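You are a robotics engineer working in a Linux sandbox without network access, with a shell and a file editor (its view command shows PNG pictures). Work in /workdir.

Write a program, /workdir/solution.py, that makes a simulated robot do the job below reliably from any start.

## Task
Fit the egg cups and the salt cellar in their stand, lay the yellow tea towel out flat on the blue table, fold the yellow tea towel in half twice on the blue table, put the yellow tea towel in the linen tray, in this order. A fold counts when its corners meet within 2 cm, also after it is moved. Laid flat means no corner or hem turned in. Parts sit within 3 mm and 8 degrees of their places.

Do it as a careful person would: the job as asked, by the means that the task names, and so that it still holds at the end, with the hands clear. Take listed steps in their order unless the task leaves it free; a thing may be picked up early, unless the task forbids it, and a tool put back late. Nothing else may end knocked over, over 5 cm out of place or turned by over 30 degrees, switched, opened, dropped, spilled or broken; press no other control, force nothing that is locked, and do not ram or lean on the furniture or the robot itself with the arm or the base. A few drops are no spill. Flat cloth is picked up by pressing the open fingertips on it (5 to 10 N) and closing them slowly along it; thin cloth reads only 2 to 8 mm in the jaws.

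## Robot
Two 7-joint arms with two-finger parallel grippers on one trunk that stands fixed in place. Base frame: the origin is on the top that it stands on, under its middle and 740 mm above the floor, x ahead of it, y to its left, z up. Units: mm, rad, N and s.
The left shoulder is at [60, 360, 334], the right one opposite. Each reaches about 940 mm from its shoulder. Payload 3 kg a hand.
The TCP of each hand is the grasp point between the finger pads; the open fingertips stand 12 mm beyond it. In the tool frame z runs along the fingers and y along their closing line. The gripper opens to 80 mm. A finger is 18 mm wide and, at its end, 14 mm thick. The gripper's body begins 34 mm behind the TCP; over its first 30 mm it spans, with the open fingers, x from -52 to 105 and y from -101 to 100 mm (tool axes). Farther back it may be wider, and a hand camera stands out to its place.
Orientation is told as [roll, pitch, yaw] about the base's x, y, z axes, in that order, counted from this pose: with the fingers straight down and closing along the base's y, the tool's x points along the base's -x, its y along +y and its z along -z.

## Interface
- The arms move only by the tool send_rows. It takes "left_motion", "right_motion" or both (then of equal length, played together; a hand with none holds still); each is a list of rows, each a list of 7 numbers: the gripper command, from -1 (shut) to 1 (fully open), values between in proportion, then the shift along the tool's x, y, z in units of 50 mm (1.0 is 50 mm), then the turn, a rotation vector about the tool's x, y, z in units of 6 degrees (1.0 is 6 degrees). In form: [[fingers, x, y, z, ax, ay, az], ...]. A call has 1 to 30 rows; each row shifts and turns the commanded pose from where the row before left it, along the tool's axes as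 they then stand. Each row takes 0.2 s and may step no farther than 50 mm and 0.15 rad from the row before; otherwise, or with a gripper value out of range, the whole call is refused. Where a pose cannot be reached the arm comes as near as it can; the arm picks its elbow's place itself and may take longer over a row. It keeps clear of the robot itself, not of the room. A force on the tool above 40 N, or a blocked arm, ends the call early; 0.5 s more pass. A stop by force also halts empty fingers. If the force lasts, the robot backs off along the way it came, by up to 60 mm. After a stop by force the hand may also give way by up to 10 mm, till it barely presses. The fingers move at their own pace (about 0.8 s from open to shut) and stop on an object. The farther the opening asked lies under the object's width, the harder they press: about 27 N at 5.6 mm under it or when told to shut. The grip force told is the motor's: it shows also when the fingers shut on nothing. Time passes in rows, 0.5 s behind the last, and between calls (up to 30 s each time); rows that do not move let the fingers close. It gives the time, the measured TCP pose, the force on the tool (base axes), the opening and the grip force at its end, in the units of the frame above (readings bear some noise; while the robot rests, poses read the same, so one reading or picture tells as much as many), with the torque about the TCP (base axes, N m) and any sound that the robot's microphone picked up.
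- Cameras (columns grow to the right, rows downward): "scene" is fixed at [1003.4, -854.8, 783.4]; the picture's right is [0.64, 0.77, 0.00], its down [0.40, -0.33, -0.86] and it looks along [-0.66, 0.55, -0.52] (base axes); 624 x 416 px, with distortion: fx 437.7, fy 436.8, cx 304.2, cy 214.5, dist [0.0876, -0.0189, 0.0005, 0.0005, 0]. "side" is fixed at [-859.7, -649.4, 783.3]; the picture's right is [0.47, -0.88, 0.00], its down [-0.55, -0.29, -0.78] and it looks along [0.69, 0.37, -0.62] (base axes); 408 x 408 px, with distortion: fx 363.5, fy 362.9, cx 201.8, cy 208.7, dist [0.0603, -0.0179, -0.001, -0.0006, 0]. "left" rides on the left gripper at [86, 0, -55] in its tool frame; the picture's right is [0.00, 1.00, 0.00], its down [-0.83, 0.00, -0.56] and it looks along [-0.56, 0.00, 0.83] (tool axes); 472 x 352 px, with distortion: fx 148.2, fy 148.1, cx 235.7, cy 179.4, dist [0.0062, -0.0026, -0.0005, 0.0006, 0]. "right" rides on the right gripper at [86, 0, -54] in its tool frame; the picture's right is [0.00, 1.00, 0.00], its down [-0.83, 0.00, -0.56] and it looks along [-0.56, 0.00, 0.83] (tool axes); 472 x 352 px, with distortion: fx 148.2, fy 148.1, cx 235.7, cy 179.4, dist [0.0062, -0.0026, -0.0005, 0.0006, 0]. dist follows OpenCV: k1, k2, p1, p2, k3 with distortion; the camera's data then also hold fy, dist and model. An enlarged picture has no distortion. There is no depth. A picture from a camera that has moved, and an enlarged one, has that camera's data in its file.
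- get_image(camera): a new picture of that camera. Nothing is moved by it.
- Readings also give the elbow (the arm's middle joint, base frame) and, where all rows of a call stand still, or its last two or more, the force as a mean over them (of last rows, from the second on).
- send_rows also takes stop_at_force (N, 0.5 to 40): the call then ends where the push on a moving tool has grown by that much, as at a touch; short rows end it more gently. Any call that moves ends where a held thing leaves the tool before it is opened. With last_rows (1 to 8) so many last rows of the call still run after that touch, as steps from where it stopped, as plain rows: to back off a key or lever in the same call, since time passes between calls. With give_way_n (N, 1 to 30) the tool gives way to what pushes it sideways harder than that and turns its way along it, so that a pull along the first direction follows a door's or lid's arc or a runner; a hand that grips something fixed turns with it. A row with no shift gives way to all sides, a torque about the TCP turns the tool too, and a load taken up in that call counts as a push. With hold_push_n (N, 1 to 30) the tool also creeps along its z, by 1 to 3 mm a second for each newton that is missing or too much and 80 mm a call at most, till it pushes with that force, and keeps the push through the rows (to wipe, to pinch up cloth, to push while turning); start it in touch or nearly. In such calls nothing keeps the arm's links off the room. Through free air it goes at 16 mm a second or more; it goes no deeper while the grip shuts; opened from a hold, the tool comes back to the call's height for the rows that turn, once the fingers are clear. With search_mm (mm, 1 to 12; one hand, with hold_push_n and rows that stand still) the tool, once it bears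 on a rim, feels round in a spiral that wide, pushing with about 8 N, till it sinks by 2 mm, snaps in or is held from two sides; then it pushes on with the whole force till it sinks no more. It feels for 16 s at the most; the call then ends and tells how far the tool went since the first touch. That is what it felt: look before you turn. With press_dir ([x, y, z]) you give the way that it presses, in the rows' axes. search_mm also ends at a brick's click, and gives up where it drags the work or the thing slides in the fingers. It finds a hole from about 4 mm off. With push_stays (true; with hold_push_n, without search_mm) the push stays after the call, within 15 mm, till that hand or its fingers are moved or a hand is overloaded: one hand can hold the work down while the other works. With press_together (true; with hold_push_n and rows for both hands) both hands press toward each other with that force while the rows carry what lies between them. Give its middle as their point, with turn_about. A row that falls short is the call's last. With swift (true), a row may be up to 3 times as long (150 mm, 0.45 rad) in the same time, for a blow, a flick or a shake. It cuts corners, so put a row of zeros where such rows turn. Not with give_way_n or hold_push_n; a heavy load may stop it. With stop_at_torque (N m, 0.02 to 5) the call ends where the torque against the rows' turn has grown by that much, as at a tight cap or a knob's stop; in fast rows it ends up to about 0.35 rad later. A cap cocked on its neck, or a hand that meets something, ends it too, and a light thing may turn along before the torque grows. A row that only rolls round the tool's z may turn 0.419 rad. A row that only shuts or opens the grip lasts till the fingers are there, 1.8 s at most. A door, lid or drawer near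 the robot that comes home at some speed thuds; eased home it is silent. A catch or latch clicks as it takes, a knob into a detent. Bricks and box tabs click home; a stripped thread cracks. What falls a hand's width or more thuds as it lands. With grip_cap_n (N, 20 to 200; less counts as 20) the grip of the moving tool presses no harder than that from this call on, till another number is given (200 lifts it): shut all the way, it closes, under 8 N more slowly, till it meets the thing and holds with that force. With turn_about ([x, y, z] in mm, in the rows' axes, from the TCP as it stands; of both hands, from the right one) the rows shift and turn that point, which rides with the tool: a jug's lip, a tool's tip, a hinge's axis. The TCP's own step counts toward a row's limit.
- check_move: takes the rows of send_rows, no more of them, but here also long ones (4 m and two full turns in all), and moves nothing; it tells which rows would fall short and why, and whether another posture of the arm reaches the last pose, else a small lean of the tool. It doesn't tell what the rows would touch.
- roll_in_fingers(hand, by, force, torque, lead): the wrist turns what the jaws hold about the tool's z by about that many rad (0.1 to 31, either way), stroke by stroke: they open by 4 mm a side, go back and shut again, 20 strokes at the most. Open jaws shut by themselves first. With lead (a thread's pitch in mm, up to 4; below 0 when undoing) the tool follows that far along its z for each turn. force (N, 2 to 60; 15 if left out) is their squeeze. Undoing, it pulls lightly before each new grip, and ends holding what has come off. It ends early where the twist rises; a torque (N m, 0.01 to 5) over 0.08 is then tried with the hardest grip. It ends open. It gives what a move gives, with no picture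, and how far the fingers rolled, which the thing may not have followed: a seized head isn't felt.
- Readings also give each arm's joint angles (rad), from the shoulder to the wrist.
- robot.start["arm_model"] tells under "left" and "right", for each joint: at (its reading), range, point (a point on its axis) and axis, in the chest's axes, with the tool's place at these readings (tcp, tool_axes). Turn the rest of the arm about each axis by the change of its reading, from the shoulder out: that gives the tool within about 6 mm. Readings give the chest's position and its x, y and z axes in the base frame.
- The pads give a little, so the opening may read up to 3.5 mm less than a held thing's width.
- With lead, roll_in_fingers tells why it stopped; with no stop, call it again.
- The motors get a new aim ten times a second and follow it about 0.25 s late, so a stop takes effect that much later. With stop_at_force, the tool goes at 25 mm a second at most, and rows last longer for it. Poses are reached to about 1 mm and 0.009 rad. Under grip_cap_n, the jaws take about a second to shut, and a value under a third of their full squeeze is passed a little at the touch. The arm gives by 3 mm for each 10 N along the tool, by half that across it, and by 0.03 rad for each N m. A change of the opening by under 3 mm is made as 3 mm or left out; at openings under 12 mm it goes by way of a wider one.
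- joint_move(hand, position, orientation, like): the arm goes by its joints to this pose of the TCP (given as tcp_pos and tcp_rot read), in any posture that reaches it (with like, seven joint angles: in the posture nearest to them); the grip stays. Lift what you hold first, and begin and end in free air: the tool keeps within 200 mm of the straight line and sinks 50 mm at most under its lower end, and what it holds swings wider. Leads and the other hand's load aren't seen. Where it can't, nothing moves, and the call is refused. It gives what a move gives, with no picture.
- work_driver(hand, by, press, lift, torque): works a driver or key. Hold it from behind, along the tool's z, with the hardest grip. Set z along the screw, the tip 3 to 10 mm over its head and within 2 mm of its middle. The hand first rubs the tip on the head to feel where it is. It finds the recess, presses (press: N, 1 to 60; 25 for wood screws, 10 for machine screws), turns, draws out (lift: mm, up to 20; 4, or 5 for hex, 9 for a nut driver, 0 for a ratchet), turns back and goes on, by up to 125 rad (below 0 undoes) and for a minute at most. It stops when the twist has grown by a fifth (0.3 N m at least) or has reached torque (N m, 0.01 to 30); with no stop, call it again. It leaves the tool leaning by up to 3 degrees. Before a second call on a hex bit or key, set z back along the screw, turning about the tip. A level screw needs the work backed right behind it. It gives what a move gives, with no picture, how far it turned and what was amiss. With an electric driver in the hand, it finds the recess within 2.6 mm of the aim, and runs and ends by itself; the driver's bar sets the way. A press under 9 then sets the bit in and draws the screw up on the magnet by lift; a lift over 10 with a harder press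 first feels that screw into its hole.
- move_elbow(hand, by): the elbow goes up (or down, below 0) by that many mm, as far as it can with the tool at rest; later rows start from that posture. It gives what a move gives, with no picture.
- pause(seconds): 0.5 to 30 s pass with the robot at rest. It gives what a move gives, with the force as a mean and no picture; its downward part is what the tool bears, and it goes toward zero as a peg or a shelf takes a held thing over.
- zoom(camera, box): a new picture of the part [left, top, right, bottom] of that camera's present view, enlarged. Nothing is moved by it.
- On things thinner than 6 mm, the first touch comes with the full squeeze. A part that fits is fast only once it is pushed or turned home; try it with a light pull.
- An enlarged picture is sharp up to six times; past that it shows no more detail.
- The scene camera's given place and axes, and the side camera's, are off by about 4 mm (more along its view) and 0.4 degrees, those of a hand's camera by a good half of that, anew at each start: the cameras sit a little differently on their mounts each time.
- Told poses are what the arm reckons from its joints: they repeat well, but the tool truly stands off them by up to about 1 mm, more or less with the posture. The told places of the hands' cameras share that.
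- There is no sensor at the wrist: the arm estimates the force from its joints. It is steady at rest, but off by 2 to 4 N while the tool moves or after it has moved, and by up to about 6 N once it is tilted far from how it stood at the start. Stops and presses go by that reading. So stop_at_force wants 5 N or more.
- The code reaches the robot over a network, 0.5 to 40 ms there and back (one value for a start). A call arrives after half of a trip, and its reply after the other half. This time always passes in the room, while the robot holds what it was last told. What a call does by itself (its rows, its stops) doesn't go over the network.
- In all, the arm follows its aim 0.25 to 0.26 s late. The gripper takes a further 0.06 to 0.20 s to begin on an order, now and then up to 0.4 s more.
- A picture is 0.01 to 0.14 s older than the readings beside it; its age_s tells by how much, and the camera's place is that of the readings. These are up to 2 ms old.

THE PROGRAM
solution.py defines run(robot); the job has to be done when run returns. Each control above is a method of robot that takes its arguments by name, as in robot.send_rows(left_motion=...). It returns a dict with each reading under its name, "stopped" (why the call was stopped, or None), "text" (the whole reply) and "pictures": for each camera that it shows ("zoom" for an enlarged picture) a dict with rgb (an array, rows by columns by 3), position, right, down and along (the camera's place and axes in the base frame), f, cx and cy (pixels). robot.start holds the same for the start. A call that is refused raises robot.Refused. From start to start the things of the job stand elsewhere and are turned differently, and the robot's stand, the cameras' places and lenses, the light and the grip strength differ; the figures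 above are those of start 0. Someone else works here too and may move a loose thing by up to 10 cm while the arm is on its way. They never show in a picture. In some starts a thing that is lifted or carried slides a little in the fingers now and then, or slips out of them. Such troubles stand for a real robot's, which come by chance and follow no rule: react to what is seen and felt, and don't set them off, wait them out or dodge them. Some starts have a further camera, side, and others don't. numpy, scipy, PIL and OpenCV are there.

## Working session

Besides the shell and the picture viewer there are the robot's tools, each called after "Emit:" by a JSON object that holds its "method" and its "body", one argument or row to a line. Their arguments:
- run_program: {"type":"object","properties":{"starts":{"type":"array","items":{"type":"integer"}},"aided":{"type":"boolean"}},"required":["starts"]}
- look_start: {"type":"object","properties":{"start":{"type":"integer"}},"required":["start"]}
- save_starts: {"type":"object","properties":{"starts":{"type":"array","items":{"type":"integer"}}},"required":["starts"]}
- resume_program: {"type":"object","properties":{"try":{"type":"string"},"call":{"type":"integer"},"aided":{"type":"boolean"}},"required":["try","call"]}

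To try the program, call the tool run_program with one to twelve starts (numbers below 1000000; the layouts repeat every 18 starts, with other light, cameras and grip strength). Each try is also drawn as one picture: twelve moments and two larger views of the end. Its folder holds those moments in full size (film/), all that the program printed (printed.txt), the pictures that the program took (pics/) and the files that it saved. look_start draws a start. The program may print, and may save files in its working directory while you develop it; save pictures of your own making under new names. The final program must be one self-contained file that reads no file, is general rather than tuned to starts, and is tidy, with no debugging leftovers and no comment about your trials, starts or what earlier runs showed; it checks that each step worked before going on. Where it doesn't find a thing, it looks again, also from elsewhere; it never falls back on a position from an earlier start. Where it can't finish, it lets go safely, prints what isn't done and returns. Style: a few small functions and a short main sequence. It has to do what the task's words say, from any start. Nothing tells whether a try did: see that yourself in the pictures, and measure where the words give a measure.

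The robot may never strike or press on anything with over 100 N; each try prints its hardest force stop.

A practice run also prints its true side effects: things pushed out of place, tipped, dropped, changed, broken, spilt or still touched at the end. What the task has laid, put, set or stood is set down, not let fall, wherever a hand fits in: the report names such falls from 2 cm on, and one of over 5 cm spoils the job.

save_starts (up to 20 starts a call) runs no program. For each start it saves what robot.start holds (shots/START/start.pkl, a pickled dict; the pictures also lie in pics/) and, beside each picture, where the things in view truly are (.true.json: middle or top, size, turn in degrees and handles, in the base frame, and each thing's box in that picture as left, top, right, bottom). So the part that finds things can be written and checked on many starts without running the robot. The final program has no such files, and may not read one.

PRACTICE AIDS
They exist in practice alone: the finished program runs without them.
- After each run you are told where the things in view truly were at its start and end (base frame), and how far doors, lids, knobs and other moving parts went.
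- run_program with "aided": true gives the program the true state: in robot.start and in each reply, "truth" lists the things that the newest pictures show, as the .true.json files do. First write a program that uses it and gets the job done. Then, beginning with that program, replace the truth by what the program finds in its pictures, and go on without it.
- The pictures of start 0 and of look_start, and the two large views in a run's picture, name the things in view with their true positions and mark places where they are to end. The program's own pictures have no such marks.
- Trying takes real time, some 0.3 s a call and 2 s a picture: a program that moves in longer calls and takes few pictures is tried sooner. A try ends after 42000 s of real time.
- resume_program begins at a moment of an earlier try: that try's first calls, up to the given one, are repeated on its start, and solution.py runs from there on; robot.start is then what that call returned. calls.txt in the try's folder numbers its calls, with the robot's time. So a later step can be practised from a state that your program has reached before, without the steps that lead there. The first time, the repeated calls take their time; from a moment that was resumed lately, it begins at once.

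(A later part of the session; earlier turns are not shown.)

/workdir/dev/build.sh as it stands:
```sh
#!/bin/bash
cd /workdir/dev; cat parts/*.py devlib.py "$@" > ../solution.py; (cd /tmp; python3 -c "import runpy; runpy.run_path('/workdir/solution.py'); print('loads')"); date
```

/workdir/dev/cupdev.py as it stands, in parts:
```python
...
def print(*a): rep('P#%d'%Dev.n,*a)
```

```bash
cd /workdir/dev; cat parts/e3_fit.py; sed -n 283,300p parts/f2_towel.py
```

```text
# ---------------------------------------------------------------- fitting the parts in their stand

PITCHES = np.array([0.0, 0.2, -0.2, 0.4, -0.4, 0.6, -0.6, 0.8, -0.8, -1.0])
FITTING_PITCHES = 4
NEAREST_HOLE = 160.0
STAND_LIMIT = np.array([320.0, -298.0])
SURVEYS = 16
# Where a hole is sought in turn: ahead of where the camera sees it, and to the left of that.
NUDGES = [(0, 0), (1.7, 0), (-1.7, 0), (0.5, 1.6), (0.5, -1.6), (3.2, 0), (-3.2, 0)]
LYING_GRIP = 43.0
# For taking a part that lies: whether the hand's camera looks toward its top (1) or its foot (-1), and the hand's pitch.
LYING_TAKES = list(itertools.product((1, -1), (0.4, 0.25, 0.0, -0.4, -0.8)))


class Reach:
    """A way for a hand to come down on a point: its pose there, its posture above, and what that costs."""

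    def __init__(self, hand, low, joints, cost, anew):
        self.hand, self.low, self.joints, self.cost, self.anew = hand, low, joints, cost, anew

    def approach(self, rig, table):
        """Brings the hand above the point, with another heading if the first will not do. Tells whether it could."""
        rest(rig, table, OTHER[self.hand])
        for _ in range(3):
            if travel(rig, table, self.hand, self.joints):
                self.low[3] = wrap(self.low[3], rig.aim[self.hand][3])
                if rig.can({self.hand: [self.low]}):
                    return True
                table.failed_poses.append(self.low)
            self.shun(table)
            other = self.anew()
            if other.cost > self.cost + 45:
                break
            self.low, self.joints = other.low, other.joints
        return False

    def shun(self, table):
        table.shunned[self.hand] = table.shunned[self.hand][-7:] + [self.joints]


def backed(low):
    """A pose above another, from which the fingers point at it."""
    return shifted(low, dz=80.0) - np.concatenate([85 * axes_of(low)[..., :2, 2], 0 * low[..., 2:]], -1)


def straight(low):
    return [shifted(low, dz=80.0), low, backed(low)]


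def slanting(low):
    return [backed(low), low - np.pad(25 * axes_of(low)[..., 2], ((0, 0), (0, 3))), low]


def sideways(low):
    return [low + np.pad(80 * across(heading(low[:, 3])), ((0, 0), (0, 4))), low]


def fan(xy, z, pitches):
    return np.array([[pitched(xy, z, yaw, pitch) for yaw in YAWS] for pitch in pitches])


def alike(poses, other):
    return (length((poses - other)[:, :3]) < 9) & (abs(axes_of(poses) - axes_of(other)).max((1, 2)) < 0.1)


def reaches(rig, table, hand, rows, things, path=straight, margin=24.0):
    """For each row of poses, the best way for a hand to come to one of them by that kind of path."""
    low = rows.reshape(-1, 6)
    space = Space(table, hand, rest_posture(table, OTHER[hand]), things)
    joints, costs = space.best_postures(np.stack(path(low), 1), margin)
    costs += np.nan_to_num(abs(joints[:, 6] - joints_of(rig, hand)[6]) + joints[:, 0] ** 4 / 2) + 15 * length(low[:, 4:])
    costs += 1.5 * (low[:, 2] - low[:, 2].min()) + 70 * sum(alike(low, failed) for failed in table.failed_poses[-10:])
    best = costs.reshape(len(rows), -1).argmin(1) + np.arange(len(rows)) * rows.shape[1]
    return [Reach(hand, low[k].copy(), joints[k], costs[k], lambda row=row: reaches(rig, table, hand, row[None], things, path, margin)[0])
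            for k, row in zip(best, rows)]


def come_to(rig, table, rows, things, path=straight):
    """Brings whichever hand is fittest to the beginning of a reach, and tells that; or None."""
    options = sorted((r for hand in HANDS for r in reaches(rig, table, hand, rows, things, path)), key=lambda r: r.cost)
    return next((r for r in options if r.cost < 160 and r.approach(rig, table)), None)


def free_spot(table, setting, part):
    """A bare place on the table that both hands reach with ease."""
    grid = lattice((100, -200), (320, 200), 10.0).reshape(-1, 2)
    others = [p.xy for p in setting.others(part)] + [*holes_of(setting.stand, CUP)]
    room = np.minimum(length(grid[:, None] - table.of(others)).min(1), 30 - inside(grid, *table.tray, TRAY_HALF))
    return table.at(grid[np.argmin(length(grid - [200, -50]) + 5 * np.maximum(0, 130 - room))])


def standing_moves(rig, table, setting, part, hole):
    """Ways to take a part and bring it to a hole or, if that is too awkward, to a free spot; each with its cost."""
    kind, things, spot = part.kind, setting.things(part), free_spot(table, setting, part)
    for hand in HANDS:
        idle = 8 * (length(joints_of(rig, hand) - rest_posture(table, hand)) < 0.2)
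        takes = reaches(rig, table, hand, fan(part.xy, part.floor + kind.grip, PITCHES), things, slanting)
        if hole is not None:
            puts = reaches(rig, table, hand, fan(hole, HOLE_FLOOR + kind.grip, PITCHES[:FITTING_PITCHES]), things)
            yield from ((take.cost + put.cost + idle, take, put, True) for take, put in zip(takes, puts))
        if length(spot - part.xy) > 40:
            puts = reaches(rig, table, hand, fan(spot, kind.grip, PITCHES), things)
            yield from ((take.cost + put.cost + idle + 40, take, put, False) for take, put in zip(takes, puts))


def slab(centre, angle, half, top):
    """Balls that cover the top of a low, rectangular thing."""
    return lifted(lifted(centre + turned(lattice(12 - half, half, 27.0).reshape(-1, 2), angle), top - 18), 19.0)


def fallen_moves(rig, table, setting, part):
    """Ways to take a part that lies and to stand it on a free spot or, if that is too awkward, to lay it there."""
    (*xy, z), (turn, rise), spot = part.along(LYING_GRIP), part.lie[3:], free_spot(table, setting, part)
    things = [balls + [0, 0, 6, 4] for balls in setting.things(part)]
    things += [slab(*setting.stand, STAND.half, STAND_TOP), slab(table.at(table.tray[0]), table.tray[1] + table.angle, TRAY_HALF, 30.0)]
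    plans = [(1.47, LYING_GRIP, 0, [0.0]), (part.kind.lying_rise, 24.0, 60, [0.0]), (rise, 24.0, 80, [-0.75, -0.4, 0.4, 0.75])]
    for hand, (final_rise, height, detour, skews) in itertools.product(HANDS, plans):
        rows = [[pitched(xy, max(z, least), turn + skew + np.pi * (side < 0), pitch) for least in (17.0, STAND_TOP + 15) for skew in skews]
                for side, pitch in LYING_TAKES]
        takes = reaches(rig, table, hand, np.array(rows), things, slanting, 10.0)
        pitches = [pitch + side * (final_rise - rise) for side, pitch in LYING_TAKES]
        puts = reaches(rig, table, hand, fan(spot, height, pitches), things, straight, 10.0)
        yield from ((take.cost + put.cost + detour, take, put, False) for take, put in zip(takes, puts))


def look_closely(rig, hand, part, reach):
    """Where a part stands, if it is still within that reach of where it was seen."""
    view = look(rig, hand, square(part.xy, reach + 45, 30))
    found = part.kind.find([view], lattice(part.xy - reach, part.xy + reach, 0.6), part.floor)
    if not found:
        raise Trouble(f"{part.kind.name} is no longer where it was")
    return found[0]


def take_part(rig, part, reach):
    hand, low, high = reach.hand, reach.low, rig.aim[reach.hand]
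    if part.lie is None:
        low[:2] = part.xy = look_closely(rig, hand, part, 28.0)
    rig.opening[hand] = part.kind.opening if part.lie is None else CUP.opening
    rig.go({hand: [shifted(low, *(-45 * axes_of(low)[:, 2]))]}, step=16.0)
    if rig.move({hand: [low]}, stop_at_force=10.0) and rig.aim[hand][2] > low[2] + 5:
        raise Trouble(f"the fingers met something on their way to {part.kind.name}")
    rig.grip([hand], 0.0)
    withdraw(rig, hand, [shifted(low, dz=14), high])
    check_part(rig, hand)


def check_part(rig, hand):
    if rig.width(hand) < 15 or not rig.holds(hand):
        raise Trouble("the part is not in the fingers")


def release_part(rig, hand, kind):
    """Opens the fingers and takes them up along their own line."""
    low = rig.aim[hand] = rig.measured(hand)
    rig.grip([hand], min(rig.width(hand) + 12, kind.opening))
    withdraw(rig, hand, [shifted(low, dz=24), backed(low)])


def set_down(rig, hand, kind, low):
    """Lowers a part till it stands on whatever is under it."""
    rig.move({hand: [shifted(low, dz=14)]}, step=24.0, stop_at_force=12.0)
    rig.move({hand: [shifted(low, dz=-6)]}, step=3.0, stop_at_force=6.0)
    release_part(rig, hand, kind)


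def refit_stand(rig, hand, setting):
    view = look(rig, hand, square(setting.stand[0], 90, STAND_TOP))
    centre, angle, plain = STAND.fit([view], *setting.stand)
    if plain < 0.25 or length(centre - setting.stand[0]) > 18:
        raise Trouble("the stand is no longer where it was")
    setting.stand = centre, angle
    return view


def seat_part(rig, setting, kind, reach):
    """Brings the foot of the part over its hole, by seeing the two together, and lowers it in."""
    hand, low, hang = reach.hand, reach.low, kind.grip
    view = refit_stand(rig, hand, setting)
    hole = round_edge(view, nearest(holes_of(setting.stand, kind), low[:2]), 6.0, STAND_TOP, kind.hole, 2.2, [-1.0, 0.0, 0.0])
    tcp = rig.measured(hand)
    offset = round_edge(look(rig, hand, square(tcp[:2], 30, tcp[2] - hang)), tcp[:2], 8.0, tcp[2] - hang, kind.foot, 1.3) - tcp[:2]
    offset -= 0.75 * heading(low[3]) + 1.8 * low[4:]
    for nudge in NUDGES:
        above = np.r_[hole - offset, STAND_TOP + hang + 10, low[3:]]
        if rig.move({hand: [above]}, step=5.0, stop_at_force=12.0) and rig.aim[hand][2] > above[2] + 4:
            raise Trouble("something is in the way over the hole")
        check_part(rig, hand)
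        hole = round_edge(look(rig, hand, square(hole, 30, STAND_TOP)), hole, 3.0, STAND_TOP, kind.hole, 1.2, [-1.0, 0.0, 0.0])
        aim = np.r_[hole - offset + turned(nudge, low[3]), STAND_TOP + hang + 3, low[3:]]
        rig.go({hand: [aim]}, step=4.0)
        rig.aim[hand] = rig.measured(hand)
        rig.move({hand: [aim, shifted(aim, dz=HOLE_FLOOR - STAND_TOP - 3.5)]}, step=2.0, stop_at_force=6.0)
        if rig.measured(hand)[2] - hang < HOLE_FLOOR + 3.5:
            setting.parts.append(Part(kind, nearest(holes_of(setting.stand, kind), hole), HOLE_FLOOR))
            return release_part(rig, hand, kind)
    raise Trouble(f"{kind.name} does not go into its hole")


def move_part(rig, table, setting, part, moves):
    """Carries out the best of such moves that has a free way. Tells whether there was one."""
    for cost, take, put, direct in sorted(moves, key=lambda move: move[0])[:14]:
        space = Space(table, take.hand, rest_posture(table, OTHER[take.hand]))
        if cost < 200 and space.way(take.joints, put.joints) and take.approach(rig, table):
            break
    else:
        return False
    hand, kind = take.hand, part.kind
    try:
        take_part(rig, part, take)
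        if not put.approach(rig, table):
            raise Trouble(f"the arm cannot bring {kind.name} to its place")
        check_part(rig, hand)
        if direct:
            setting.parts.remove(part)
            seat_part(rig, setting, kind, put)
            return True
    except Trouble:
        if rig.holds(hand) and take.approach(rig, table):
            set_down(rig, hand, kind, take.low)
        table.failed_poses.append(take.low)
        take.shun(table)
        put.shun(table)
        raise
    set_down(rig, hand, kind, put.low)
    part.xy, part.floor = put.low[:2], 0.0
    return True


def pick_up_fallen(rig, table, setting, part):
    """Sees from two places whether a part lies, and how; if so, takes it to a free spot. Tells whether it did."""
    reach = come_to(rig, table, backed(fan(part.xy, 70.0, (0.0, -0.3, -0.6))), setting.things(), sideways)
    if reach:
        rig.grip([reach.hand], 80.0)
        views = [look(rig, reach.hand, square(part.xy, 70, 20))]
        rig.go({reach.hand: [reach.low]})
        views.append(look(rig, reach.hand, square(part.xy, 70, 20)))
        grid = lattice(part.xy - 39, part.xy + 40, 1.5)
        for cup in setting.standing(CUP, views, grid):
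            if part.kind is CUP and all(length(cup.xy - p.xy) > 25 for p in setting.others(part)):
                part.xy, part.floor, part.lie = cup.xy, cup.floor, None
                return False
        guesses = [p.lie for p in [part] + setting.lying(part.kind, views, grid[::2, ::2]) if p.lie is not None]
        lie, plain = max((part.kind.fit_lying(views, guess) for guess in guesses[:2]), key=lambda fit: fit[1], default=(None, 0.0))
        if plain < 0.35 or abs(lie[4]) > 0.8:
            reach.shun(table)
            return False
        part.xy, part.lie = lie[:2], lie
    return part.lie is not None and move_part(rig, table, setting, part, fallen_moves(rig, table, setting, part))


def ease_stand(rig, table, setting):
    """Draws the stand a little aside, if its holes are too near an arm's foot or if it is in the towel's way."""
    (centre, angle), shifts = setting.stand, lattice((-110, -110), (111, 111), 2.0).reshape(-1, 2)
    nearness = NEAREST_HOLE - length(holes_of(setting.stand, CUP) + shifts[:, None] - SHOULDER["right"][:2]).min(1)
    faults = np.c_[length(shifts), nearness, length(table.eased + shifts) - 42, table.of(centre + shifts) - STAND_LIMIT]
    shift = shifts[np.argmin(np.maximum(0, faults) @ [1, 3, 5, 10, 10])]
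    if length(shift) < 8 or setting.seated:
        return
    for part in setting.loose:
        if inside(part.xy, centre + shift, angle, STAND.half) > -(35 if part.kind is CUP else 75):
            move_part(rig, table, setting, part, standing_moves(rig, table, setting, part, None))
    point = centre + 42 * heading(wrap(angle, angle_of(shift), np.pi / 2))
    reach = come_to(rig, table, fan(point, STAND_TOP + 13, [0.0]), setting.things())
    if reach:
        hand = reach.hand
        refit_stand(rig, hand, setting)
        rig.opening[hand] = 0.0
        rig.go({hand: [shifted(reach.low, dz=3)]}, step=16.0)
        rig.press({hand: 3.0})
        rig.move({hand: [shifted(rig.aim[hand], *shift)]}, step=4.0)
        drawn = (rig.measured(hand) - reach.low)[:2]
        rig.rise([hand], 110, step=24.0)
        rig.grip([hand], CUP.opening)
        setting.stand, table.eased = (centre + drawn, angle), table.eased + drawn
        refit_stand(rig, hand, setting)


def fit_parts(rig, table, setting):
    """Fits the parts that stand about: the cups first, and beginning with those nearest to the stand."""
    ease_stand(rig, table, setting)
    for _ in range(10):
        parts = sorted(setting.loose, key=lambda p: (-p.floor, p.kind is SALT, length(p.xy - setting.stand[0])))
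        if not any(move_part(rig, table, setting, p, standing_moves(rig, table, setting, p, setting.hole_for(p))) for p in parts):
            return


def fill_stand(rig, table):
    """Works on the parts, and looks at them anew, till all of them sit in their stand."""
    setting = None
    for attempt in range(SURVEYS):
        try:
            setting = survey_parts(rig, table, attempt, setting and any(p.kind is SALT for p in setting.seated))
            if len(setting.seated) == 5:
                table.stand, table.obstacles = setting.stand, np.vstack([table.obstacles, *setting.things()])
                table.shunned = {h: [] for h in HANDS}
                return
            doubtful = [part for part in setting.loose if part.kind is SALT and attempt]
            if not any(pick_up_fallen(rig, table, setting, part) for part in setting.fallen + doubtful):
                fit_parts(rig, table, setting)
        except (Trouble, ValueError, IndexError) as trouble:
            print("Looking again, because", trouble)
            for hand in HANDS:
                if rig.aim[hand][2] < 120:
                    with contextlib.suppress(Trouble):
                        release_part(rig, hand, CUP)
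    raise Trouble("not all the parts sit in their stand")


# ---------------------------------------------------------------- laying the towel out

def fetch_towel(rig, table):
    """Takes the towel from its heap, by the end that is nearest to the blue table, and draws it onto that."""
    hand = "right"
    foot = table.of(SHOULDER[hand])
    for attempt in range(6):
        spot = np.array([20.0 - 60 * (attempt % 3), -830.0])
        if not hover(rig, table, hand, spot, 330, angle_of(spot - foot)):
            continue
        heap = towel_in_heap(rig, table)
        from_middle = heap.edge - heap.points.mean(0)
        awkward = np.maximum(0, abs(length(heap.edge - foot) - 450) - 220)
        tip = heap.edge[np.argmax(length(from_middle) + 0.6 * from_middle @ unit((1.0, 1.0)) - 3 * awkward)]
        inward = heap.inward(tip)
        point = tip + (24 + 8 * attempt) * inward
```

```bash
cd /workdir/dev; ./build.sh cupdev.py clothdev.py m1.py; timeout 400 python3 mock.py 26 2 2>&1 | tail -8 | cut -c1-200; cat parts/*.py > ../solution.py; cd /tmp; python3 - <<'EOF'
import ast,re,runpy
src=open('/workdir/solution.py').read(); t=ast.parse(src)
names=[n.name for n in ast.walk(t) if isinstance(n,(ast.FunctionDef,ast.ClassDef))]+[x.id for n in t.body if isinstance(n,ast.Assign) for g in n.targets for x in ast.walk(g) if isinstance(x,ast.Name)]
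print('unused',[n for n in set(names) if len(re.findall(r'\b'+n+r'\b',src))<2 and not n.startswith('__')])
runpy.run_path('/workdir/solution.py'); print('loads',len(src.split('\n')),max(map(len,src.split('\n'))))
print(re.findall(r'truth|open\(|pickle|Dev\b',src))
EOF
python3 -m pyflakes /workdir/solution.py 2>&1 | head
```

```text
loads
ptak l2.5/25
tray #557 [103,309,-8]
t 679.4
unused []
loads 2218 141
[]
python3.13: No module named pyflakes
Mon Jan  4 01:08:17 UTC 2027
```

```bash
cd /workdir/dev; cat m1.py; ls -t log.txt /tmp/log.txt /tmp/*/log.txt 2>/dev/null | head; f=$(ls -t log.txt /tmp/log.txt /tmp/*/log.txt 2>/dev/null | head -1); grep -A9 '>> grip_edge' $f | cut -c1-110 | tail -22
```

```text
def see_tray(rig,T): hover(rig,T,'left',np.maximum(T.tray[0],(120,0)),350,-np.pi/2)
def P(c,s,a=0):
    g=lattice((-160,-330),(374,560),2.); return Patch(g,inside(g,np.array(c),a,np.array(s)/2)>0,np.zeros(g.shape[:2]+(3,)))
@guarded
def run(robot):
    global towel_on_table
    rig=Rig(robot); T=find_table(rig); T.stand=true_stand(); home=np.r_[T.tray]; rep(S(home*[1,1,57.3])); rest(rig,T,'left')
    slide_tray(rig,T,TRAY_ASIDE); towel_on_table=lambda *a: P((190,100),(350,505)); p=survey(rig,T)
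    if VAR:
        globals()["towel_in"]=lambda *a: p; globals()["stretch"]=lambda rig,T,m: m
        rest(rig,T,'left'); fetch_towel(rig,T); survey(rig,T); hold_corners(rig,T,p,(1,.25)); lay_out_by_flap(rig,T,choose_flap(rig,T)); survey(rig,T); relay_by_diagonal(rig,T,p,'left'); survey(rig,T); relay_by_diagonal(rig,T,p,'right'); survey(rig,T)
        pinch_corners(rig,T,p,FAR_CORNER,31); lay_out(rig,T); pinch_corners(rig,T,survey(rig,T),NEAR_CORNER,31); lay_out(rig,T); survey(rig,T)
    check_cameras(rig,T); stroke(rig,T,P((265,100),(350,505)),NEAR_CORNER,30,NEAR_HEM); survey(rig,T); stroke(rig,T,p,FAR_CORNER,6); stroke(rig,T,p,NEAR_CORNER,6); survey(rig,T)
    y=max(T.of(holes_of(T.stand,CUP))[:,1].max()+292,-10); rep('y',y); T.obstacles=np.vstack([T.obstacles]+[Part(CUP,h,8.).balls() for h in holes_of(T.stand,CUP)])
    towel_on_table=lambda *a: P((255,y+15),(256,355),.11); p=fold_once(rig,T,p)
    towel_on_table=lambda *a: P((243,y+103),(256,180),.11); p=fold_again(rig,T,p); draw_to_edge(rig,T,p); towel_on_table=lambda *a: P((280,y+105),(256,180),.13)
    load_tray(rig,T); slide_tray(rig,T,(160.,280.,home[2]),home); rest(rig,T,'left')
/tmp/mock_start26/log.txt
/tmp/mock_start248/log.txt
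/tmp/mock_start21/log.txt
/tmp/mock_start18/log.txt
/tmp/mock_start3/log.txt
/tmp/mock_start0/log.txt
/tmp/mock_start8/log.txt
/tmp/mock_start2/log.txt
/tmp/mock_start6/log.txt
/tmp/mock_start13/log.txt
>> grip_edge
>> travel
#465 joint_mov t 555.0 r [383.6 -125.3 125.8 -270.0 -42.4 0.0] F[0,0,0] w24.0/0.0 q[0.19,0.73,0.0,1.52,0.13,1.
#466 send_rows t 555.9 r [417.6 -125.3 50.8 90.0 -42.4 0.0] F[0,0,0] w80.0/0.0 q[0.18,0.97,-0.0,1.29,0.12,1.61
#467 send_rows t 557.8 r [364.6 -125.3 -0.2 90.0 -42.4 0.0] F[0,0,0] w80.0/0.0 q[0.17,0.91,0.03,1.56,0.11,1.4,
#468 send_rows t 560.5 r [353.6 -125.3 43.8 90.0 -42.4 0.0] F[0,0,0] w80.0/0.0 q[0.18,0.79,0.02,1.65,0.12,1.43
#469 send_rows t 562.4 r [378.7 -125.3 20.9 90.0 -42.4 0.0] F[0,0,0] w12.000000000000002/0.0 q[0.18,0.91,0.02,
#470 send_rows t 563.1 r [378.7 -125.3 20.9 90.0 -42.4 0.0] F[0,0,0] w2.5/25.0 q[0.18,0.91,0.02,1.5,0.11,1.46,
#471 send_rows t 569.2 l [135.0 180.5 22.0 5.0 -0.0 0.0] F[0,0,0] w2.5/25.0 q[1.01,0.37,-0.15,2.65,0.39,0.14,0
#472 send_rows t 569.9 l [135.0 180.5 22.0 5.0 -0.0 0.0] F[0,0,0] w24.0/0.0 q[1.01,0.37,-0.15,2.65,0.39,0.14,0
--
>> grip_edge
>> travel
#533 joint_mov t 645.8 r [383.6 56.8 125.8 -270.0 -42.4 0.0] F[0,0,0] w44.0/0.0 q[0.42,0.93,0.0,1.17,0.28,1.73
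#534 send_rows t 646.7 r [417.6 56.8 50.8 90.0 -42.4 0.0] F[0,0,0] w80.0/0.0 q[0.4,1.25,0.02,0.78,0.26,1.8,-1.
#535 send_rows t 648.6 r [364.6 56.8 -0.2 90.0 -42.4 -0.0] F[0,0,0] w80.0/0.0 q[0.38,1.1,0.1,1.21,0.21,1.51,-1
#536 send_rows t 651.3 r [353.6 56.8 43.8 90.0 -42.4 -0.0] F[0,0,0] w80.0/0.0 q[0.39,0.97,0.08,1.33,0.24,1.52,
#537 send_rows t 653.2 r [378.7 56.8 20.9 90.0 -42.4 -0.0] F[0,0,0] w12.000000000000002/0.0 q[0.39,1.1,0.07,1.
#538 send_rows t 653.9 r [378.7 56.8 20.9 90.0 -42.4 -0.0] F[0,0,0] w2.5/25.0 q[0.39,1.1,0.07,1.14,0.23,1.58,-
#539 send_rows t 655.8 l [161.2 113.2 190.0 4.0 11.4 0.8] F[0,0,0] w2.5/25.0 q[1.37,-0.03,-0.52,2.55,-0.36,0.5
>> hang_over_edge
```

Emit:
{"method": "run_program", "body": {
  "starts": [272,273,274,275,276,277,278,279,280,281,282,283],
  "aided": false
}}

```text
start 272: the program ran to its end; ended at 615 s after 387 calls; force stops 0; side effects: none; picture: runs/096_start272/film.png
truly, at the start (base frame, mm): egg cup stand middle [474.0, -502.0, 8.0], turned 95.0 degrees; banded egg cup middle [326.0, -532.0, 26.0], turned 41.0 degrees; banded egg cup middle [531.0, -319.0, 26.0], turned 13.0 degrees; banded egg cup middle [199.0, -373.0, 26.0], turned -37.0 degrees; banded egg cup middle [390.0, -382.0, 26.0], turned -21.0 degrees; blue salt cellar middle [168.0, -447.0, 35.0], turned 1.0 degrees; yellow tea towel middle [144.0, -906.0, 22.0], its own corners [[250.0, -788.0, 1.0], [199.0, -888.0, 1.0], [-10.0, -908.0, 1.0], [239.0, -1020.0, 1.0]], 25% lying open; blue table top [210.0, -100.0, 0.0], turned -90.0 degrees; linen tray inside top [361.0, 365.0, 5.0], turned -89.0 degrees; plastic plant pot middle [-85.0, -910.0, 60.0], turned -90.0 degrees; succulent middle [-85.0, -570.0, 53.0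], turned 160.0 degrees
truly, at the end (base frame, mm): egg cup stand middle [474.0, -502.0, 8.0], turned 94.0 degrees; banded egg cup middle [438.0, -544.0, 34.0], turned 41.0 degrees; banded egg cup middle [510.0, -458.0, 34.0], turned -18.0 degrees; banded egg cup middle [516.0, -539.0, 34.0], turned -112.0 degrees; banded egg cup middle [431.0, -466.0, 34.0], turned -21.0 degrees; blue salt cellar middle [474.0, -501.0, 43.0], turned -44.0 degrees; yellow tea towel middle [353.0, 369.0, 8.0], its own corners [[230.0, 291.0, 11.0], [226.0, 290.0, 6.0], [227.0, 285.0, 7.0], [230.0, 283.0, 8.0]], 27% lying open; blue table top [210.0, -100.0, 0.0], turned -90.0 degrees; linen tray inside top [352.0, 370.0, 5.0], turned -89.0 degrees; linen tray middle [352.0, 370.0, 15.0], turned 91.0 degrees

start 273: the program ran to its end; ended at 930 s after 581 calls; force stops 0; side effects: none; picture: runs/096_start273/film.png
truly, at the start (base frame, mm): egg cup stand middle [196.0, -264.0, 8.0], turned -122.0 degrees; banded egg cup middle [80.0, -86.0, 26.0], turned -86.0 degrees; banded egg cup middle [395.0, -122.0, 26.0], turned -156.0 degrees; banded egg cup middle [12.0, -182.0, 26.0], turned -101.0 degrees; banded egg cup middle [59.0, 126.0, 26.0], turned -52.0 degrees; blue salt cellar middle [435.0, -20.0, 35.0], turned 14.0 degrees; yellow tea towel middle [-367.0, -291.0, 21.0], its own corners [[-206.0, -278.0, 1.0], [-303.0, -321.0, 1.0], [-397.0, -253.0, 31.0], [-420.0, -398.0, 1.0]], 22% lying open; blue table top [290.0, 205.0, 0.0], turned -135.0 degrees; linen tray inside top [590.0, 429.0, 5.0], turned -141.0 degrees
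truly, at the end (base frame, mm): egg cup stand middle [219.0, -231.0, 8.0], turned -122.0 degrees; banded egg cup middle [163.0, -245.0, 34.0], turned -11.0 degrees; banded egg cup middle [232.0, -287.0, 34.0], turned -21.0 degrees; banded egg cup middle [273.0, -219.0, 34.0], turned -142.0 degrees; blue salt cellar middle [219.0, -232.0, 43.0], turned -62.0 degrees; yellow tea towel middle [591.0, 434.0, 9.0], its own corners [[450.0, 488.0, 6.0], [458.0, 477.0, 12.0], [448.0, 480.0, 10.0], [447.0, 484.0, 7.0]], 26% lying open; blue table top [290.0, 205.0, 0.0], turned -135.0 degrees; linen tray inside top [585.0, 434.0, 5.0], turned -140.0 degrees; linen tray middle [585.0, 434.0, 15.0], turned 40.0 degrees
Looking again, because an egg cup is no longer where it was
Looking again, because the arm cannot bring an egg cup to its place

start 274: the program ran to its end; ended at 625 s after 391 calls; force stops 0; side effects: none; picture: runs/096_start274/film.png
truly, at the start (base frame, mm): egg cup stand middle [448.0, -540.0, 8.0], turned 171.0 degrees; banded egg cup middle [360.0, -306.0, 26.0], turned 86.0 degrees; banded egg cup middle [415.0, -403.0, 26.0], turned -15.0 degrees; banded egg cup middle [208.0, -534.0, 26.0], turned -10.0 degrees; banded egg cup middle [297.0, -440.0, 26.0], turned 79.0 degrees; blue salt cellar middle [549.0, -406.0, 35.0], turned -147.0 degrees; yellow tea towel middle [132.0, -913.0, 24.0], its own corners [[234.0, -806.0, 1.0], [176.0, -894.0, 1.0], [94.0, -921.0, 41.0], [206.0, -1033.0, 1.0]], 21% lying open; blue table top [210.0, -100.0, 0.0], turned -90.0 degrees; linen tray inside top [362.0, 209.0, 5.0], turned -103.0 degrees
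truly, at the end (base frame, mm): egg cup stand middle [448.0, -540.0, 8.0], turned 171.0 degrees; banded egg cup middle [481.0, -585.0, 34.0], turned -124.0 degrees; banded egg cup middle [414.0, -495.0, 34.0], turned -15.0 degrees; banded egg cup middle [494.0, -508.0, 34.0], turned -84.0 degrees; banded egg cup middle [403.0, -574.0, 34.0], turned 155.0 degrees; blue salt cellar middle [448.0, -541.0, 43.0], turned -132.0 degrees; yellow tea towel middle [350.0, 211.0, 8.0], its own corners [[220.0, 159.0, 12.0], [207.0, 163.0, 6.0], [207.0, 155.0, 7.0], [214.0, 152.0, 10.0]], 27% lying open; blue table top [210.0, -100.0, 0.0], turned -90.0 degrees; linen tray inside top [360.0, 216.0, 5.0], turned -103.0 degrees; linen tray middle [360.0, 216.0, 15.0], turned 77.0 degrees

start 275: the program ran to its end; ended at 1548 s after 836 calls; force stops 3, the hardest at 69 N; side effects: none; picture: runs/096_start275/film.png
truly, at the start (base frame, mm): egg cup stand middle [236.0, -296.0, 8.0], turned -54.0 degrees; banded egg cup middle [-79.0, -190.0, 26.0], turned 78.0 degrees; banded egg cup middle [120.0, -208.0, 26.0], turned -65.0 degrees; banded egg cup middle [291.0, -156.0, 26.0], turned 69.0 degrees; banded egg cup middle [9.0, -153.0, 26.0], turned 153.0 degrees; blue salt cellar middle [151.0, 100.0, 35.0], turned -172.0 degrees; yellow tea towel middle [-337.0, -369.0, 19.0], its own corners [[-174.0, -391.0, 1.0], [-298.0, -404.0, 1.0], [-361.0, -320.0, 13.0], [-448.0, -516.0, 1.0]], 27% lying open; blue table top [290.0, 134.0, 0.0], turned -135.0 degrees; linen tray inside top [637.0, 301.0, 5.0], turned -150.0 degrees; linen tray middle [637.0, 301.0, 15.0], turned 30.0 degrees
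truly, at the end (base frame, mm): egg cup stand middle [254.0, -287.0, 8.0], turned -54.0 degrees; banded egg cup middle [309.0, -297.0, 34.0], turned -40.0 degrees; banded egg cup middle [245.0, -344.0, 34.0], turned -141.0 degrees; banded egg cup middle [198.0, -280.0, 34.0], turned 98.0 degrees; banded egg cup middle [262.0, -231.0, 34.0], turned 153.0 degrees; blue salt cellar middle [253.0, -287.0, 43.0], turned 168.0 degrees; yellow tea towel middle [630.0, 312.0, 8.0], its own corners [[500.0, 379.0, 10.0], [498.0, 383.0, 8.0], [495.0, 388.0, 6.0], [505.0, 381.0, 13.0]], 27% lying open; blue table top [290.0, 134.0, 0.0], turned -135.0 degrees; linen tray inside top [631.0, 313.0, 5.0], turned -150.0 degrees; linen tray middle [631.0, 313.0, 15.0], turned 30.0 degrees
Beginning again with the towel, because the folds have not held

start 276: the program ran to its end; ended at 1117 s after 685 calls; force stops 2, the hardest at 54 N; side effects: none; picture: runs/096_start276/film.png
truly, at the start (base frame, mm): egg cup stand middle [473.0, -443.0, 8.0], turned -95.0 degrees; banded egg cup middle [390.0, -297.0, 26.0], turned 51.0 degrees; banded egg cup middle [322.0, -505.0, 26.0], turned -175.0 degrees; banded egg cup middle [446.0, -578.0, 26.0], turned 89.0 degrees; banded egg cup middle [167.0, -597.0, 26.0], turned -41.0 degrees; blue salt cellar middle [492.0, -142.0, 35.0], turned -86.0 degrees; yellow tea towel middle [169.0, -1029.0, 22.0], its own corners [[261.0, -906.0, 1.0], [230.0, -1006.0, 1.0], [123.0, -1018.0, 36.0], [277.0, -1143.0, 8.0]], 22% lying open; blue table top [210.0, -100.0, 0.0], turned -90.0 degrees; linen tray inside top [351.0, 340.0, 5.0], turned -83.0 degrees
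truly, at the end (base frame, mm): egg cup stand middle [472.0, -443.0, 8.0], turned -95.0 degrees; banded egg cup middle [515.0, -407.0, 34.0], turned 51.0 degrees; banded egg cup middle [428.0, -479.0, 34.0], turned 20.0 degrees; banded egg cup middle [435.0, -399.0, 34.0], turned 103.0 degrees; banded egg cup middle [508.0, -486.0, 34.0], turned -86.0 degrees; blue salt cellar middle [471.0, -443.0, 43.0], turned -101.0 degrees; yellow tea towel middle [346.0, 342.0, 8.0], its own corners [[236.0, 251.0, 15.0], [231.0, 249.0, 17.0], [224.0, 250.0, 7.0], [236.0, 254.0, 17.0]], 27% lying open; blue table top [210.0, -100.0, 0.0], turned -90.0 degrees; linen tray inside top [333.0, 345.0, 5.0], turned -83.0 degrees; linen tray middle [333.0, 345.0, 15.0], turned 97.0 degrees
Beginning again with the towel, because the hands do not hold the long edge of the towel
Beginning again with the towel, because the towel slipped out of the fingers

start 277: the program ran to its end; ended at 910 s after 533 calls; force stops 2, the hardest at 52 N; side effects: none; picture: runs/096_start277/film.png
truly, at the start (base frame, mm): egg cup stand middle [238.0, -251.0, 8.0], turned -89.0 degrees; banded egg cup middle [-16.0, -155.0, 26.0], turned 48.0 degrees; banded egg cup middle [132.0, -134.0, 26.0], turned 50.0 degrees; banded egg cup middle [337.0, -92.0, 26.0], turned -60.0 degrees; banded egg cup middle [78.0, -209.0, 26.0], turned -65.0 degrees; blue salt cellar middle [414.0, -118.0, 35.0], turned 86.0 degrees; yellow tea towel middle [-417.0, -422.0, 23.0], its own corners [[-261.0, -449.0, 1.0], [-377.0, -443.0, 1.0], [-454.0, -329.0, 24.0], [-500.0, -543.0, 1.0]], 25% lying open; blue table top [290.0, 134.0, 0.0], turned -135.0 degrees; linen tray inside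 top [625.0, 361.0, 5.0], turned -117.0 degrees
truly, at the end (base frame, mm): egg cup stand middle [240.0, -250.0, 8.0], turned -89.0 degrees; banded egg cup middle [279.0, -209.0, 34.0], turned 2.0 degrees; banded egg cup middle [200.0, -292.0, 34.0], turned 111.0 degrees; banded egg cup middle [282.0, -291.0, 34.0], turned -45.0 degrees; banded egg cup middle [199.0, -210.0, 34.0], turned -35.0 degrees; blue salt cellar middle [240.0, -249.0, 43.0], turned 116.0 degrees; yellow tea towel middle [598.0, 374.0, 8.0], its own corners [[459.0, 352.0, 13.0], [448.0, 356.0, 6.0], [448.0, 355.0, 7.0], [456.0, 349.0, 9.0]], 26% lying open; blue table top [290.0, 134.0, 0.0], turned -135.0 degrees; linen tray inside top [609.0, 373.0, 5.0], turned -116.0 degrees; linen tray middle [609.0, 373.0, 15.0], turned 64.0 degrees
Beginning again with the towel, because the hands do not hold the long edge of the towel

start 278: the program ran to its end; ended at 591 s after 372 calls; force stops 0; side effects: none; picture: runs/096_start278/film.png
truly, at the start (base frame, mm): egg cup stand middle [482.0, -436.0, 8.0], turned 75.0 degrees; banded egg cup middle [526.0, -179.0, 26.0], turned 100.0 degrees; banded egg cup middle [346.0, -361.0, 26.0], turned -164.0 degrees; banded egg cup middle [333.0, -668.0, 26.0], turned 168.0 degrees; banded egg cup middle [363.0, -568.0, 26.0], turned 129.0 degrees; blue salt cellar middle [338.0, -466.0, 35.0], turned -83.0 degrees; yellow tea towel middle [156.0, -1018.0, 21.0], its own corners [[251.0, -902.0, 1.0], [241.0, -955.0, 18.0], [71.0, -1005.0, 70.0], [206.0, -1077.0, 4.0]], 23% lying open; blue table top [210.0, -100.0, 0.0], turned -90.0 degrees; linen tray inside top [315.0, 203.0, 5.0], turned -98.0 degrees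; linen tray middle [315.0, 203.0, 15.0], turned 82.0 degrees
truly, at the end (base frame, mm): egg cup stand middle [482.0, -436.0, 8.0], turned 75.0 degrees; banded egg cup middle [511.0, -485.0, 34.0], turned 69.0 degrees; banded egg cup middle [435.0, -465.0, 34.0], turned 47.0 degrees; banded egg cup middle [532.0, -408.0, 34.0], turned 168.0 degrees; banded egg cup middle [455.0, -387.0, 34.0], turned -156.0 degrees; blue salt cellar middle [482.0, -436.0, 43.0], turned 51.0 degrees; yellow tea towel middle [312.0, 214.0, 8.0], its own corners [[182.0, 151.0, 16.0], [177.0, 155.0, 6.0], [173.0, 148.0, 8.0], [183.0, 145.0, 10.0]], 26% lying open; blue table top [210.0, -100.0, 0.0], turned -90.0 degrees; linen tray inside top [312.0, 209.0, 5.0], turned -98.0 degrees; linen tray middle [312.0, 209.0, 15.0], turned 82.0 degrees

start 279: the program ran to its end; ended at 2229 s after 1275 calls; force stops 3, the hardest at 55 N; side effects: none; picture: runs/096_start279/film.png
truly, at the start (base frame, mm): egg cup stand middle [226.0, -262.0, 8.0], turned 65.0 degrees; banded egg cup middle [-103.0, -71.0, 26.0], turned -86.0 degrees; banded egg cup middle [-5.0, -174.0, 26.0], turned -15.0 degrees; banded egg cup middle [138.0, -152.0, 26.0], turned 92.0 degrees; banded egg cup middle [101.0, 13.0, 26.0], turned 77.0 degrees; blue salt cellar middle [296.0, -56.0, 35.0], turned -157.0 degrees; yellow tea towel middle [-414.0, -345.0, 20.0], its own corners [[-268.0, -321.0, 1.0], [-377.0, -367.0, 2.0], [-463.0, -297.0, 53.0], [-428.0, -497.0, 1.0]], 23% lying open; blue table top [290.0, 205.0, 0.0], turned -135.0 degrees; linen tray inside top [723.0, 412.0, 5.0], turned -130.0 degrees
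truly, at the end (base frame, mm): egg cup stand middle [244.0, -245.0, 8.0], turned 65.0 degrees; banded egg cup middle [297.0, -227.0, 34.0], turned -87.0 degrees; banded egg cup middle [263.0, -299.0, 34.0], turned -59.0 degrees; banded egg cup middle [191.0, -264.0, 34.0], turned -177.0 degrees; banded egg cup middle [224.0, -192.0, 34.0], turned 17.0 degrees; blue salt cellar middle [244.0, -245.0, 43.0], turned 159.0 degrees; yellow tea towel middle [711.0, 424.0, 8.0], its own corners [[568.0, 449.0, 21.0], [567.0, 446.0, 6.0], [562.0, 447.0, 7.0], [564.0, 446.0, 18.0]], 26% lying open; blue table top [290.0, 205.0, 0.0], turned -135.0 degrees; linen tray inside top [719.0, 419.0, 5.0], turned -130.0 degrees; linen tray middle [719.0, 419.0, 15.0], turned 50.0 degrees
Beginning again with the towel, because the folds have not held
Beginning again with the towel, because the folds have not held
Beginning again with the towel, because the hands do not hold the long edge of the towel

start 280: the program ran to its end; ended at 1538 s after 852 calls; force stops 3, the hardest at 61 N; side effects: none; picture: runs/096_start280/film.png
truly, at the start (base frame, mm): egg cup stand middle [160.0, -250.0, 8.0], turned 47.0 degrees; banded egg cup middle [-108.0, -133.0, 26.0], turned 114.0 degrees; banded egg cup middle [86.0, -160.0, 26.0], turned 95.0 degrees; banded egg cup middle [428.0, -80.0, 26.0], turned 52.0 degrees; banded egg cup middle [191.0, -75.0, 26.0], turned -9.0 degrees; blue salt cellar middle [294.0, -83.0, 35.0], turned 135.0 degrees; yellow tea towel middle [-357.0, -312.0, 21.0], its own corners [[-200.0, -310.0, 1.0], [-322.0, -307.0, 1.0], [-404.0, -232.0, 22.0], [-388.0, -346.0, 19.0]], 23% lying open; blue table top [290.0,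 205.0, 0.0], turned -135.0 degrees; linen tray inside top [653.0, 393.0, 5.0], turned -137.0 degrees
truly, at the end (base frame, mm): egg cup stand middle [204.0, -231.0, 8.0], turned 62.0 degrees; banded egg cup middle [257.0, -214.0, 34.0], turned 9.0 degrees; banded egg cup middle [150.0, -249.0, 34.0], turned 95.0 degrees; banded egg cup middle [186.0, -177.0, 34.0], turned 52.0 degrees; banded egg cup middle [220.0, -286.0, 34.0], turned -98.0 degrees; blue salt cellar middle [204.0, -231.0, 43.0], turned -150.0 degrees; yellow tea towel middle [643.0, 406.0, 8.0], its own corners [[499.0, 446.0, 8.0], [499.0, 445.0, 12.0], [504.0, 452.0, 15.0], [500.0, 446.0, 6.0]], 26% lying open; blue table top [290.0, 205.0, 0.0], turned -135.0 degrees; linen tray inside top [649.0, 405.0, 5.0], turned -137.0 degrees; linen tray middle [649.0, 405.0, 15.0], turned 43.0 degrees
Looking again, because an egg cup is no longer where it was
Beginning again with the towel, because the folds have not held

start 281: the program ran to its end; ended at 620 s after 379 calls; force stops 0; side effects: none; picture: runs/096_start281/film.png
truly, at the start (base frame, mm): egg cup stand middle [462.0, -538.0, 8.0], turned -145.0 degrees; banded egg cup middle [256.0, -485.0, 26.0], turned -128.0 degrees; banded egg cup middle [444.0, -392.0, 26.0], turned 14.0 degrees; banded egg cup middle [203.0, -582.0, 26.0], turned -81.0 degrees; banded egg cup middle [348.0, -382.0, 26.0], turned -123.0 degrees; blue salt cellar middle [420.0, -237.0, 35.0], turned -22.0 degrees; yellow tea towel middle [122.0, -973.0, 22.0], its own corners [[242.0, -857.0, 1.0], [174.0, -943.0, 1.0], [38.0, -947.0, 32.0], [136.0, -1111.0, 3.0]], 25% lying open; blue table top [210.0, -100.0, 0.0],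 turned -90.0 degrees; linen tray inside top [342.0, 300.0, 5.0], turned -84.0 degrees; plastic plant pot middle [-85.0, -910.0, 60.0], turned -90.0 degrees; succulent middle [-85.0, -570.0, 53.0], turned 160.0 degrees
truly, at the end (base frame, mm): egg cup stand middle [462.0, -537.0, 8.0], turned -145.0 degrees; banded egg cup middle [452.0, -593.0, 34.0], turned 157.0 degrees; banded egg cup middle [406.0, -529.0, 34.0], turned 15.0 degrees; banded egg cup middle [518.0, -547.0, 34.0], turned -96.0 degrees; banded egg cup middle [473.0, -482.0, 34.0], turned 104.0 degrees; blue salt cellar middle [463.0, -537.0, 43.0], turned -112.0 degrees; yellow tea towel middle [340.0, 299.0, 8.0], its own corners [[225.0, 208.0, 12.0], [227.0, 208.0, 6.0], [226.0, 203.0, 7.0], [225.0, 201.0, 9.0]], 26% lying open; blue table top [210.0, -100.0, 0.0], turned -90.0 degrees; linen tray inside top [338.0, 307.0, 5.0], turned -83.0 degrees; linen tray middle [338.0, 307.0, 15.0], turned 97.0 degrees

start 282: the program ran to its end; ended at 1514 s after 802 calls; force stops 1, the hardest at 52 N; side effects: none; picture: runs/096_start282/film.png
truly, at the start (base frame, mm): egg cup stand middle [220.0, -279.0, 8.0], turned 60.0 degrees; banded egg cup middle [34.0, -93.0, 26.0], turned 39.0 degrees; banded egg cup middle [209.0, -93.0, 26.0], turned -24.0 degrees; banded egg cup middle [92.0, -166.0, 26.0], turned 179.0 degrees; banded egg cup middle [84.0, 71.0, 26.0], turned 58.0 degrees; blue salt cellar middle [267.0, -131.0, 35.0], turned 145.0 degrees; yellow tea towel middle [-384.0, -439.0, 23.0], its own corners [[-229.0, -394.0, 1.0], [-332.0, -426.0, 1.0], [-415.0, -410.0, 33.0], [-363.0, -575.0, 1.0]], 21% lying open; blue table top [290.0, 205.0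, 0.0], turned -135.0 degrees; linen tray inside top [583.0, 343.0, 5.0], turned -126.0 degrees
truly, at the end (base frame, mm): egg cup stand middle [236.0, -270.0, 8.0], turned 59.0 degrees; banded egg cup middle [223.0, -216.0, 34.0], turned -67.0 degrees; banded egg cup middle [181.0, -284.0, 34.0], turned 65.0 degrees; banded egg cup middle [249.0, -326.0, 34.0], turned -177.0 degrees; banded egg cup middle [291.0, -256.0, 34.0], turned 134.0 degrees; blue salt cellar middle [236.0, -271.0, 43.0], turned 99.0 degrees; yellow tea towel middle [576.0, 360.0, 8.0], its own corners [[426.0, 372.0, 8.0], [429.0, 369.0, 11.0], [432.0, 377.0, 20.0], [426.0, 377.0, 6.0]], 26% lying open; blue table top [290.0, 205.0, 0.0], turned -135.0 degrees; linen tray inside top [580.0, 356.0, 5.0], turned -127.0 degrees; linen tray middle [580.0, 356.0, 15.0], turned 53.0 degrees
Looking again, because an egg cup is no longer where it was
Beginning again with the towel, because the folds have not held

start 283: the program ran to its end; ended at 658 s after 408 calls; force stops 1, the hardest at 57 N; side effects: none; picture: runs/096_start283/film.png
truly, at the start (base frame, mm): egg cup stand middle [510.0, -509.0, 8.0], turned -166.0 degrees; banded egg cup middle [175.0, -593.0, 26.0], turned 159.0 degrees; banded egg cup middle [462.0, -260.0, 26.0], turned 62.0 degrees; banded egg cup middle [235.0, -393.0, 26.0], turned 125.0 degrees; banded egg cup middle [363.0, -316.0, 26.0], turned 142.0 degrees; blue salt cellar middle [332.0, -459.0, 35.0], turned -106.0 degrees; yellow tea towel middle [178.0, -908.0, 21.0], its own corners [[311.0, -830.0, 1.0], [238.0, -905.0, 1.0], [114.0, -849.0, 3.0], [222.0, -1005.0, 12.0]], 21% lying open; blue table top [210.0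, -100.0, 0.0], turned -90.0 degrees; linen tray inside top [366.0, 241.0, 5.0], turned -113.0 degrees; plastic plant pot middle [-85.0, -910.0, 60.0], turned -90.0 degrees; succulent middle [-85.0, -570.0, 53.0], turned 160.0 degrees
truly, at the end (base frame, mm): egg cup stand middle [510.0, -508.0, 8.0], turned -167.0 degrees; banded egg cup middle [540.0, -459.0, 34.0], turned -111.0 degrees; banded egg cup middle [479.0, -556.0, 34.0], turned 17.0 degrees; banded egg cup middle [559.0, -537.0, 34.0], turned 152.0 degrees; banded egg cup middle [461.0, -479.0, 34.0], turned 142.0 degrees; blue salt cellar middle [511.0, -508.0, 43.0], turned 75.0 degrees; yellow tea towel middle [361.0, 250.0, 8.0], its own corners [[219.0, 225.0, 11.0], [216.0, 226.0, 7.0], [214.0, 221.0, 9.0], [216.0, 218.0, 9.0]], 27% lying open; blue table top [210.0, -100.0, 0.0], turned -90.0 degrees; linen tray inside top [359.0, 251.0, 5.0], turned -114.0 degrees; linen tray middle [359.0, 251.0, 15.0], turned 66.0 degrees
```

```bash
cd /workdir/dev; cp ../solution.py solution_096.py; cat > t111.py <<'EOF'
import numpy as np
D={272:([474,-502,94],[[438,-544],[510,-458],[516,-539],[431,-466]],[474,-501],[[230,291,11],[226,290,6],[227,285,7],[230,283,8]]),
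273:([219,-231,-122],[[163,-245],[232,-287],[273,-219]],[219,-232],[[450,488,6],[458,477,12],[448,480,10],[447,484,7]]),
274:([448,-540,171],[[481,-585],[414,-495],[494,-508],[403,-574]],[448,-541],[[220,159,12],[207,163,6],[207,155,7],[214,152,10]]),
275:([254,-287,-54],[[309,-297],[245,-344],[198,-280],[262,-231]],[253,-287],[[500,379,10],[498,383,8],[495,388,6],[505,381,13]]),
276:([472,-443,-95],[[515,-407],[428,-479],[435,-399],[508,-486]],[471,-443],[[236,251,15],[231,249,17],[224,250,7],[236,254,17]]),
277:([240,-250,-89],[[279,-209],[200,-292],[282,-291],[199,-210]],[240,-249],[[459,352,13],[448,356,6],[448,355,7],[456,349,9]]),
278:([482,-436,75],[[511,-485],[435,-465],[532,-408],[455,-387]],[482,-436],[[182,151,16],[177,155,6],[173,148,8],[183,145,10]]),
279:([244,-245,65],[[297,-227],[263,-299],[191,-264],[224,-192]],[244,-245],[[568,449,21],[567,446,6],[562,447,7],[564,446,18]]),
280:([204,-231,62],[[257,-214],[150,-249],[186,-177],[220,-286]],[204,-231],[[499,446,8],[499,445,12],[504,452,15],[500,446,6]]),
281:([462,-537,-145],[[452,-593],[406,-529],[518,-547],[473,-482]],[463,-537],[[225,208,12],[227,208,6],[226,203,7],[225,201,9]]),
282:([236,-270,59],[[223,-216],[181,-284],[249,-326],[291,-256]],[236,-271],[[426,372,8],[429,369,11],[432,377,20],[426,377,6]]),
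283:([510,-508,-167],[[540,-459],[479,-556],[559,-537],[461,-479]],[511,-508],[[219,225,11],[216,226,7],[214,221,9],[216,218,9]])}
for s,(st,c,sa,t) in D.items():
    a=np.radians(st[2]); R=np.array([[np.cos(a),np.sin(a)],[-np.sin(a),np.cos(a)]]); H=st[:2]+np.array([(1,1),(1,-1),(-1,1),(-1,-1)])*40@R
    t=np.array(t,float); print(s,'cups',[round(float(np.linalg.norm(H-p,axis=1).min()),1) for p in c],'salt %.1f'%np.linalg.norm(np.array(sa)-st[:2]),'G %.0f'%np.linalg.norm(t[:,None]-t,axis=2).max())
EOF
python3 t111.py; ls ../runs/096_start273 ../runs/096_start273/film; ls ../runs/096_start273/pics | wc -l;  ls ../runs/096_start273/pics | tail -8; tail -3 ../runs/096_start273/calls.txt | cut -c1-300
```

```text
272 cups [1.3, 1.7, 0.7, 1.2] salt 1.0 G 9
273 cups [1.5, 0.9, 1.3] salt 1.0 G 15
274 cups [0.8, 1.1, 1.3, 1.1] salt 1.0 G 15
275 cups [1.4, 1.1, 1.9, 0.9] salt 1.0 G 14
276 cups [0.5, 0.8, 0.9, 0.5] salt 1.0 G 16
277 cups [0.4, 1.5, 2.1, 0.8] salt 1.0 G 14
278 cups [0.7, 2.1, 1.0, 1.3] salt 0.0 G 12
279 cups [1.4, 0.9, 0.4, 0.7] salt 0.0 G 15
280 cups [1.2, 1.5, 1.5, 1.1] salt 0.0 G 12
281 cups [0.3, 1.8, 0.3, 1.4] salt 1.0 G 8
282 cups [1.1, 0.3, 1.3, 0.3] salt 1.0 G 15
283 cups [1.0, 1.0, 1.4, 1.4] salt 1.0 G 8
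../runs/096_start273:
calls.txt
film
film.png
pics
printed.txt
solution.py

../runs/096_start273/film:
00_0s.png
01_40s.png
02_68s.png
03_120s.png
04_170s.png
05_214s.png
06_300s.png
07_373s.png
08_514s.png
09_711s.png
10_795s.png
11_930s.png
162
620_zoom.json
620_zoom.png
622_zoom.json
622_zoom.png
631_zoom.json
631_zoom.png
633_zoom.json
633_zoom.png
536 928.8 s zoom
537 929.5 s joint_move
538 929.5 s zoom
```

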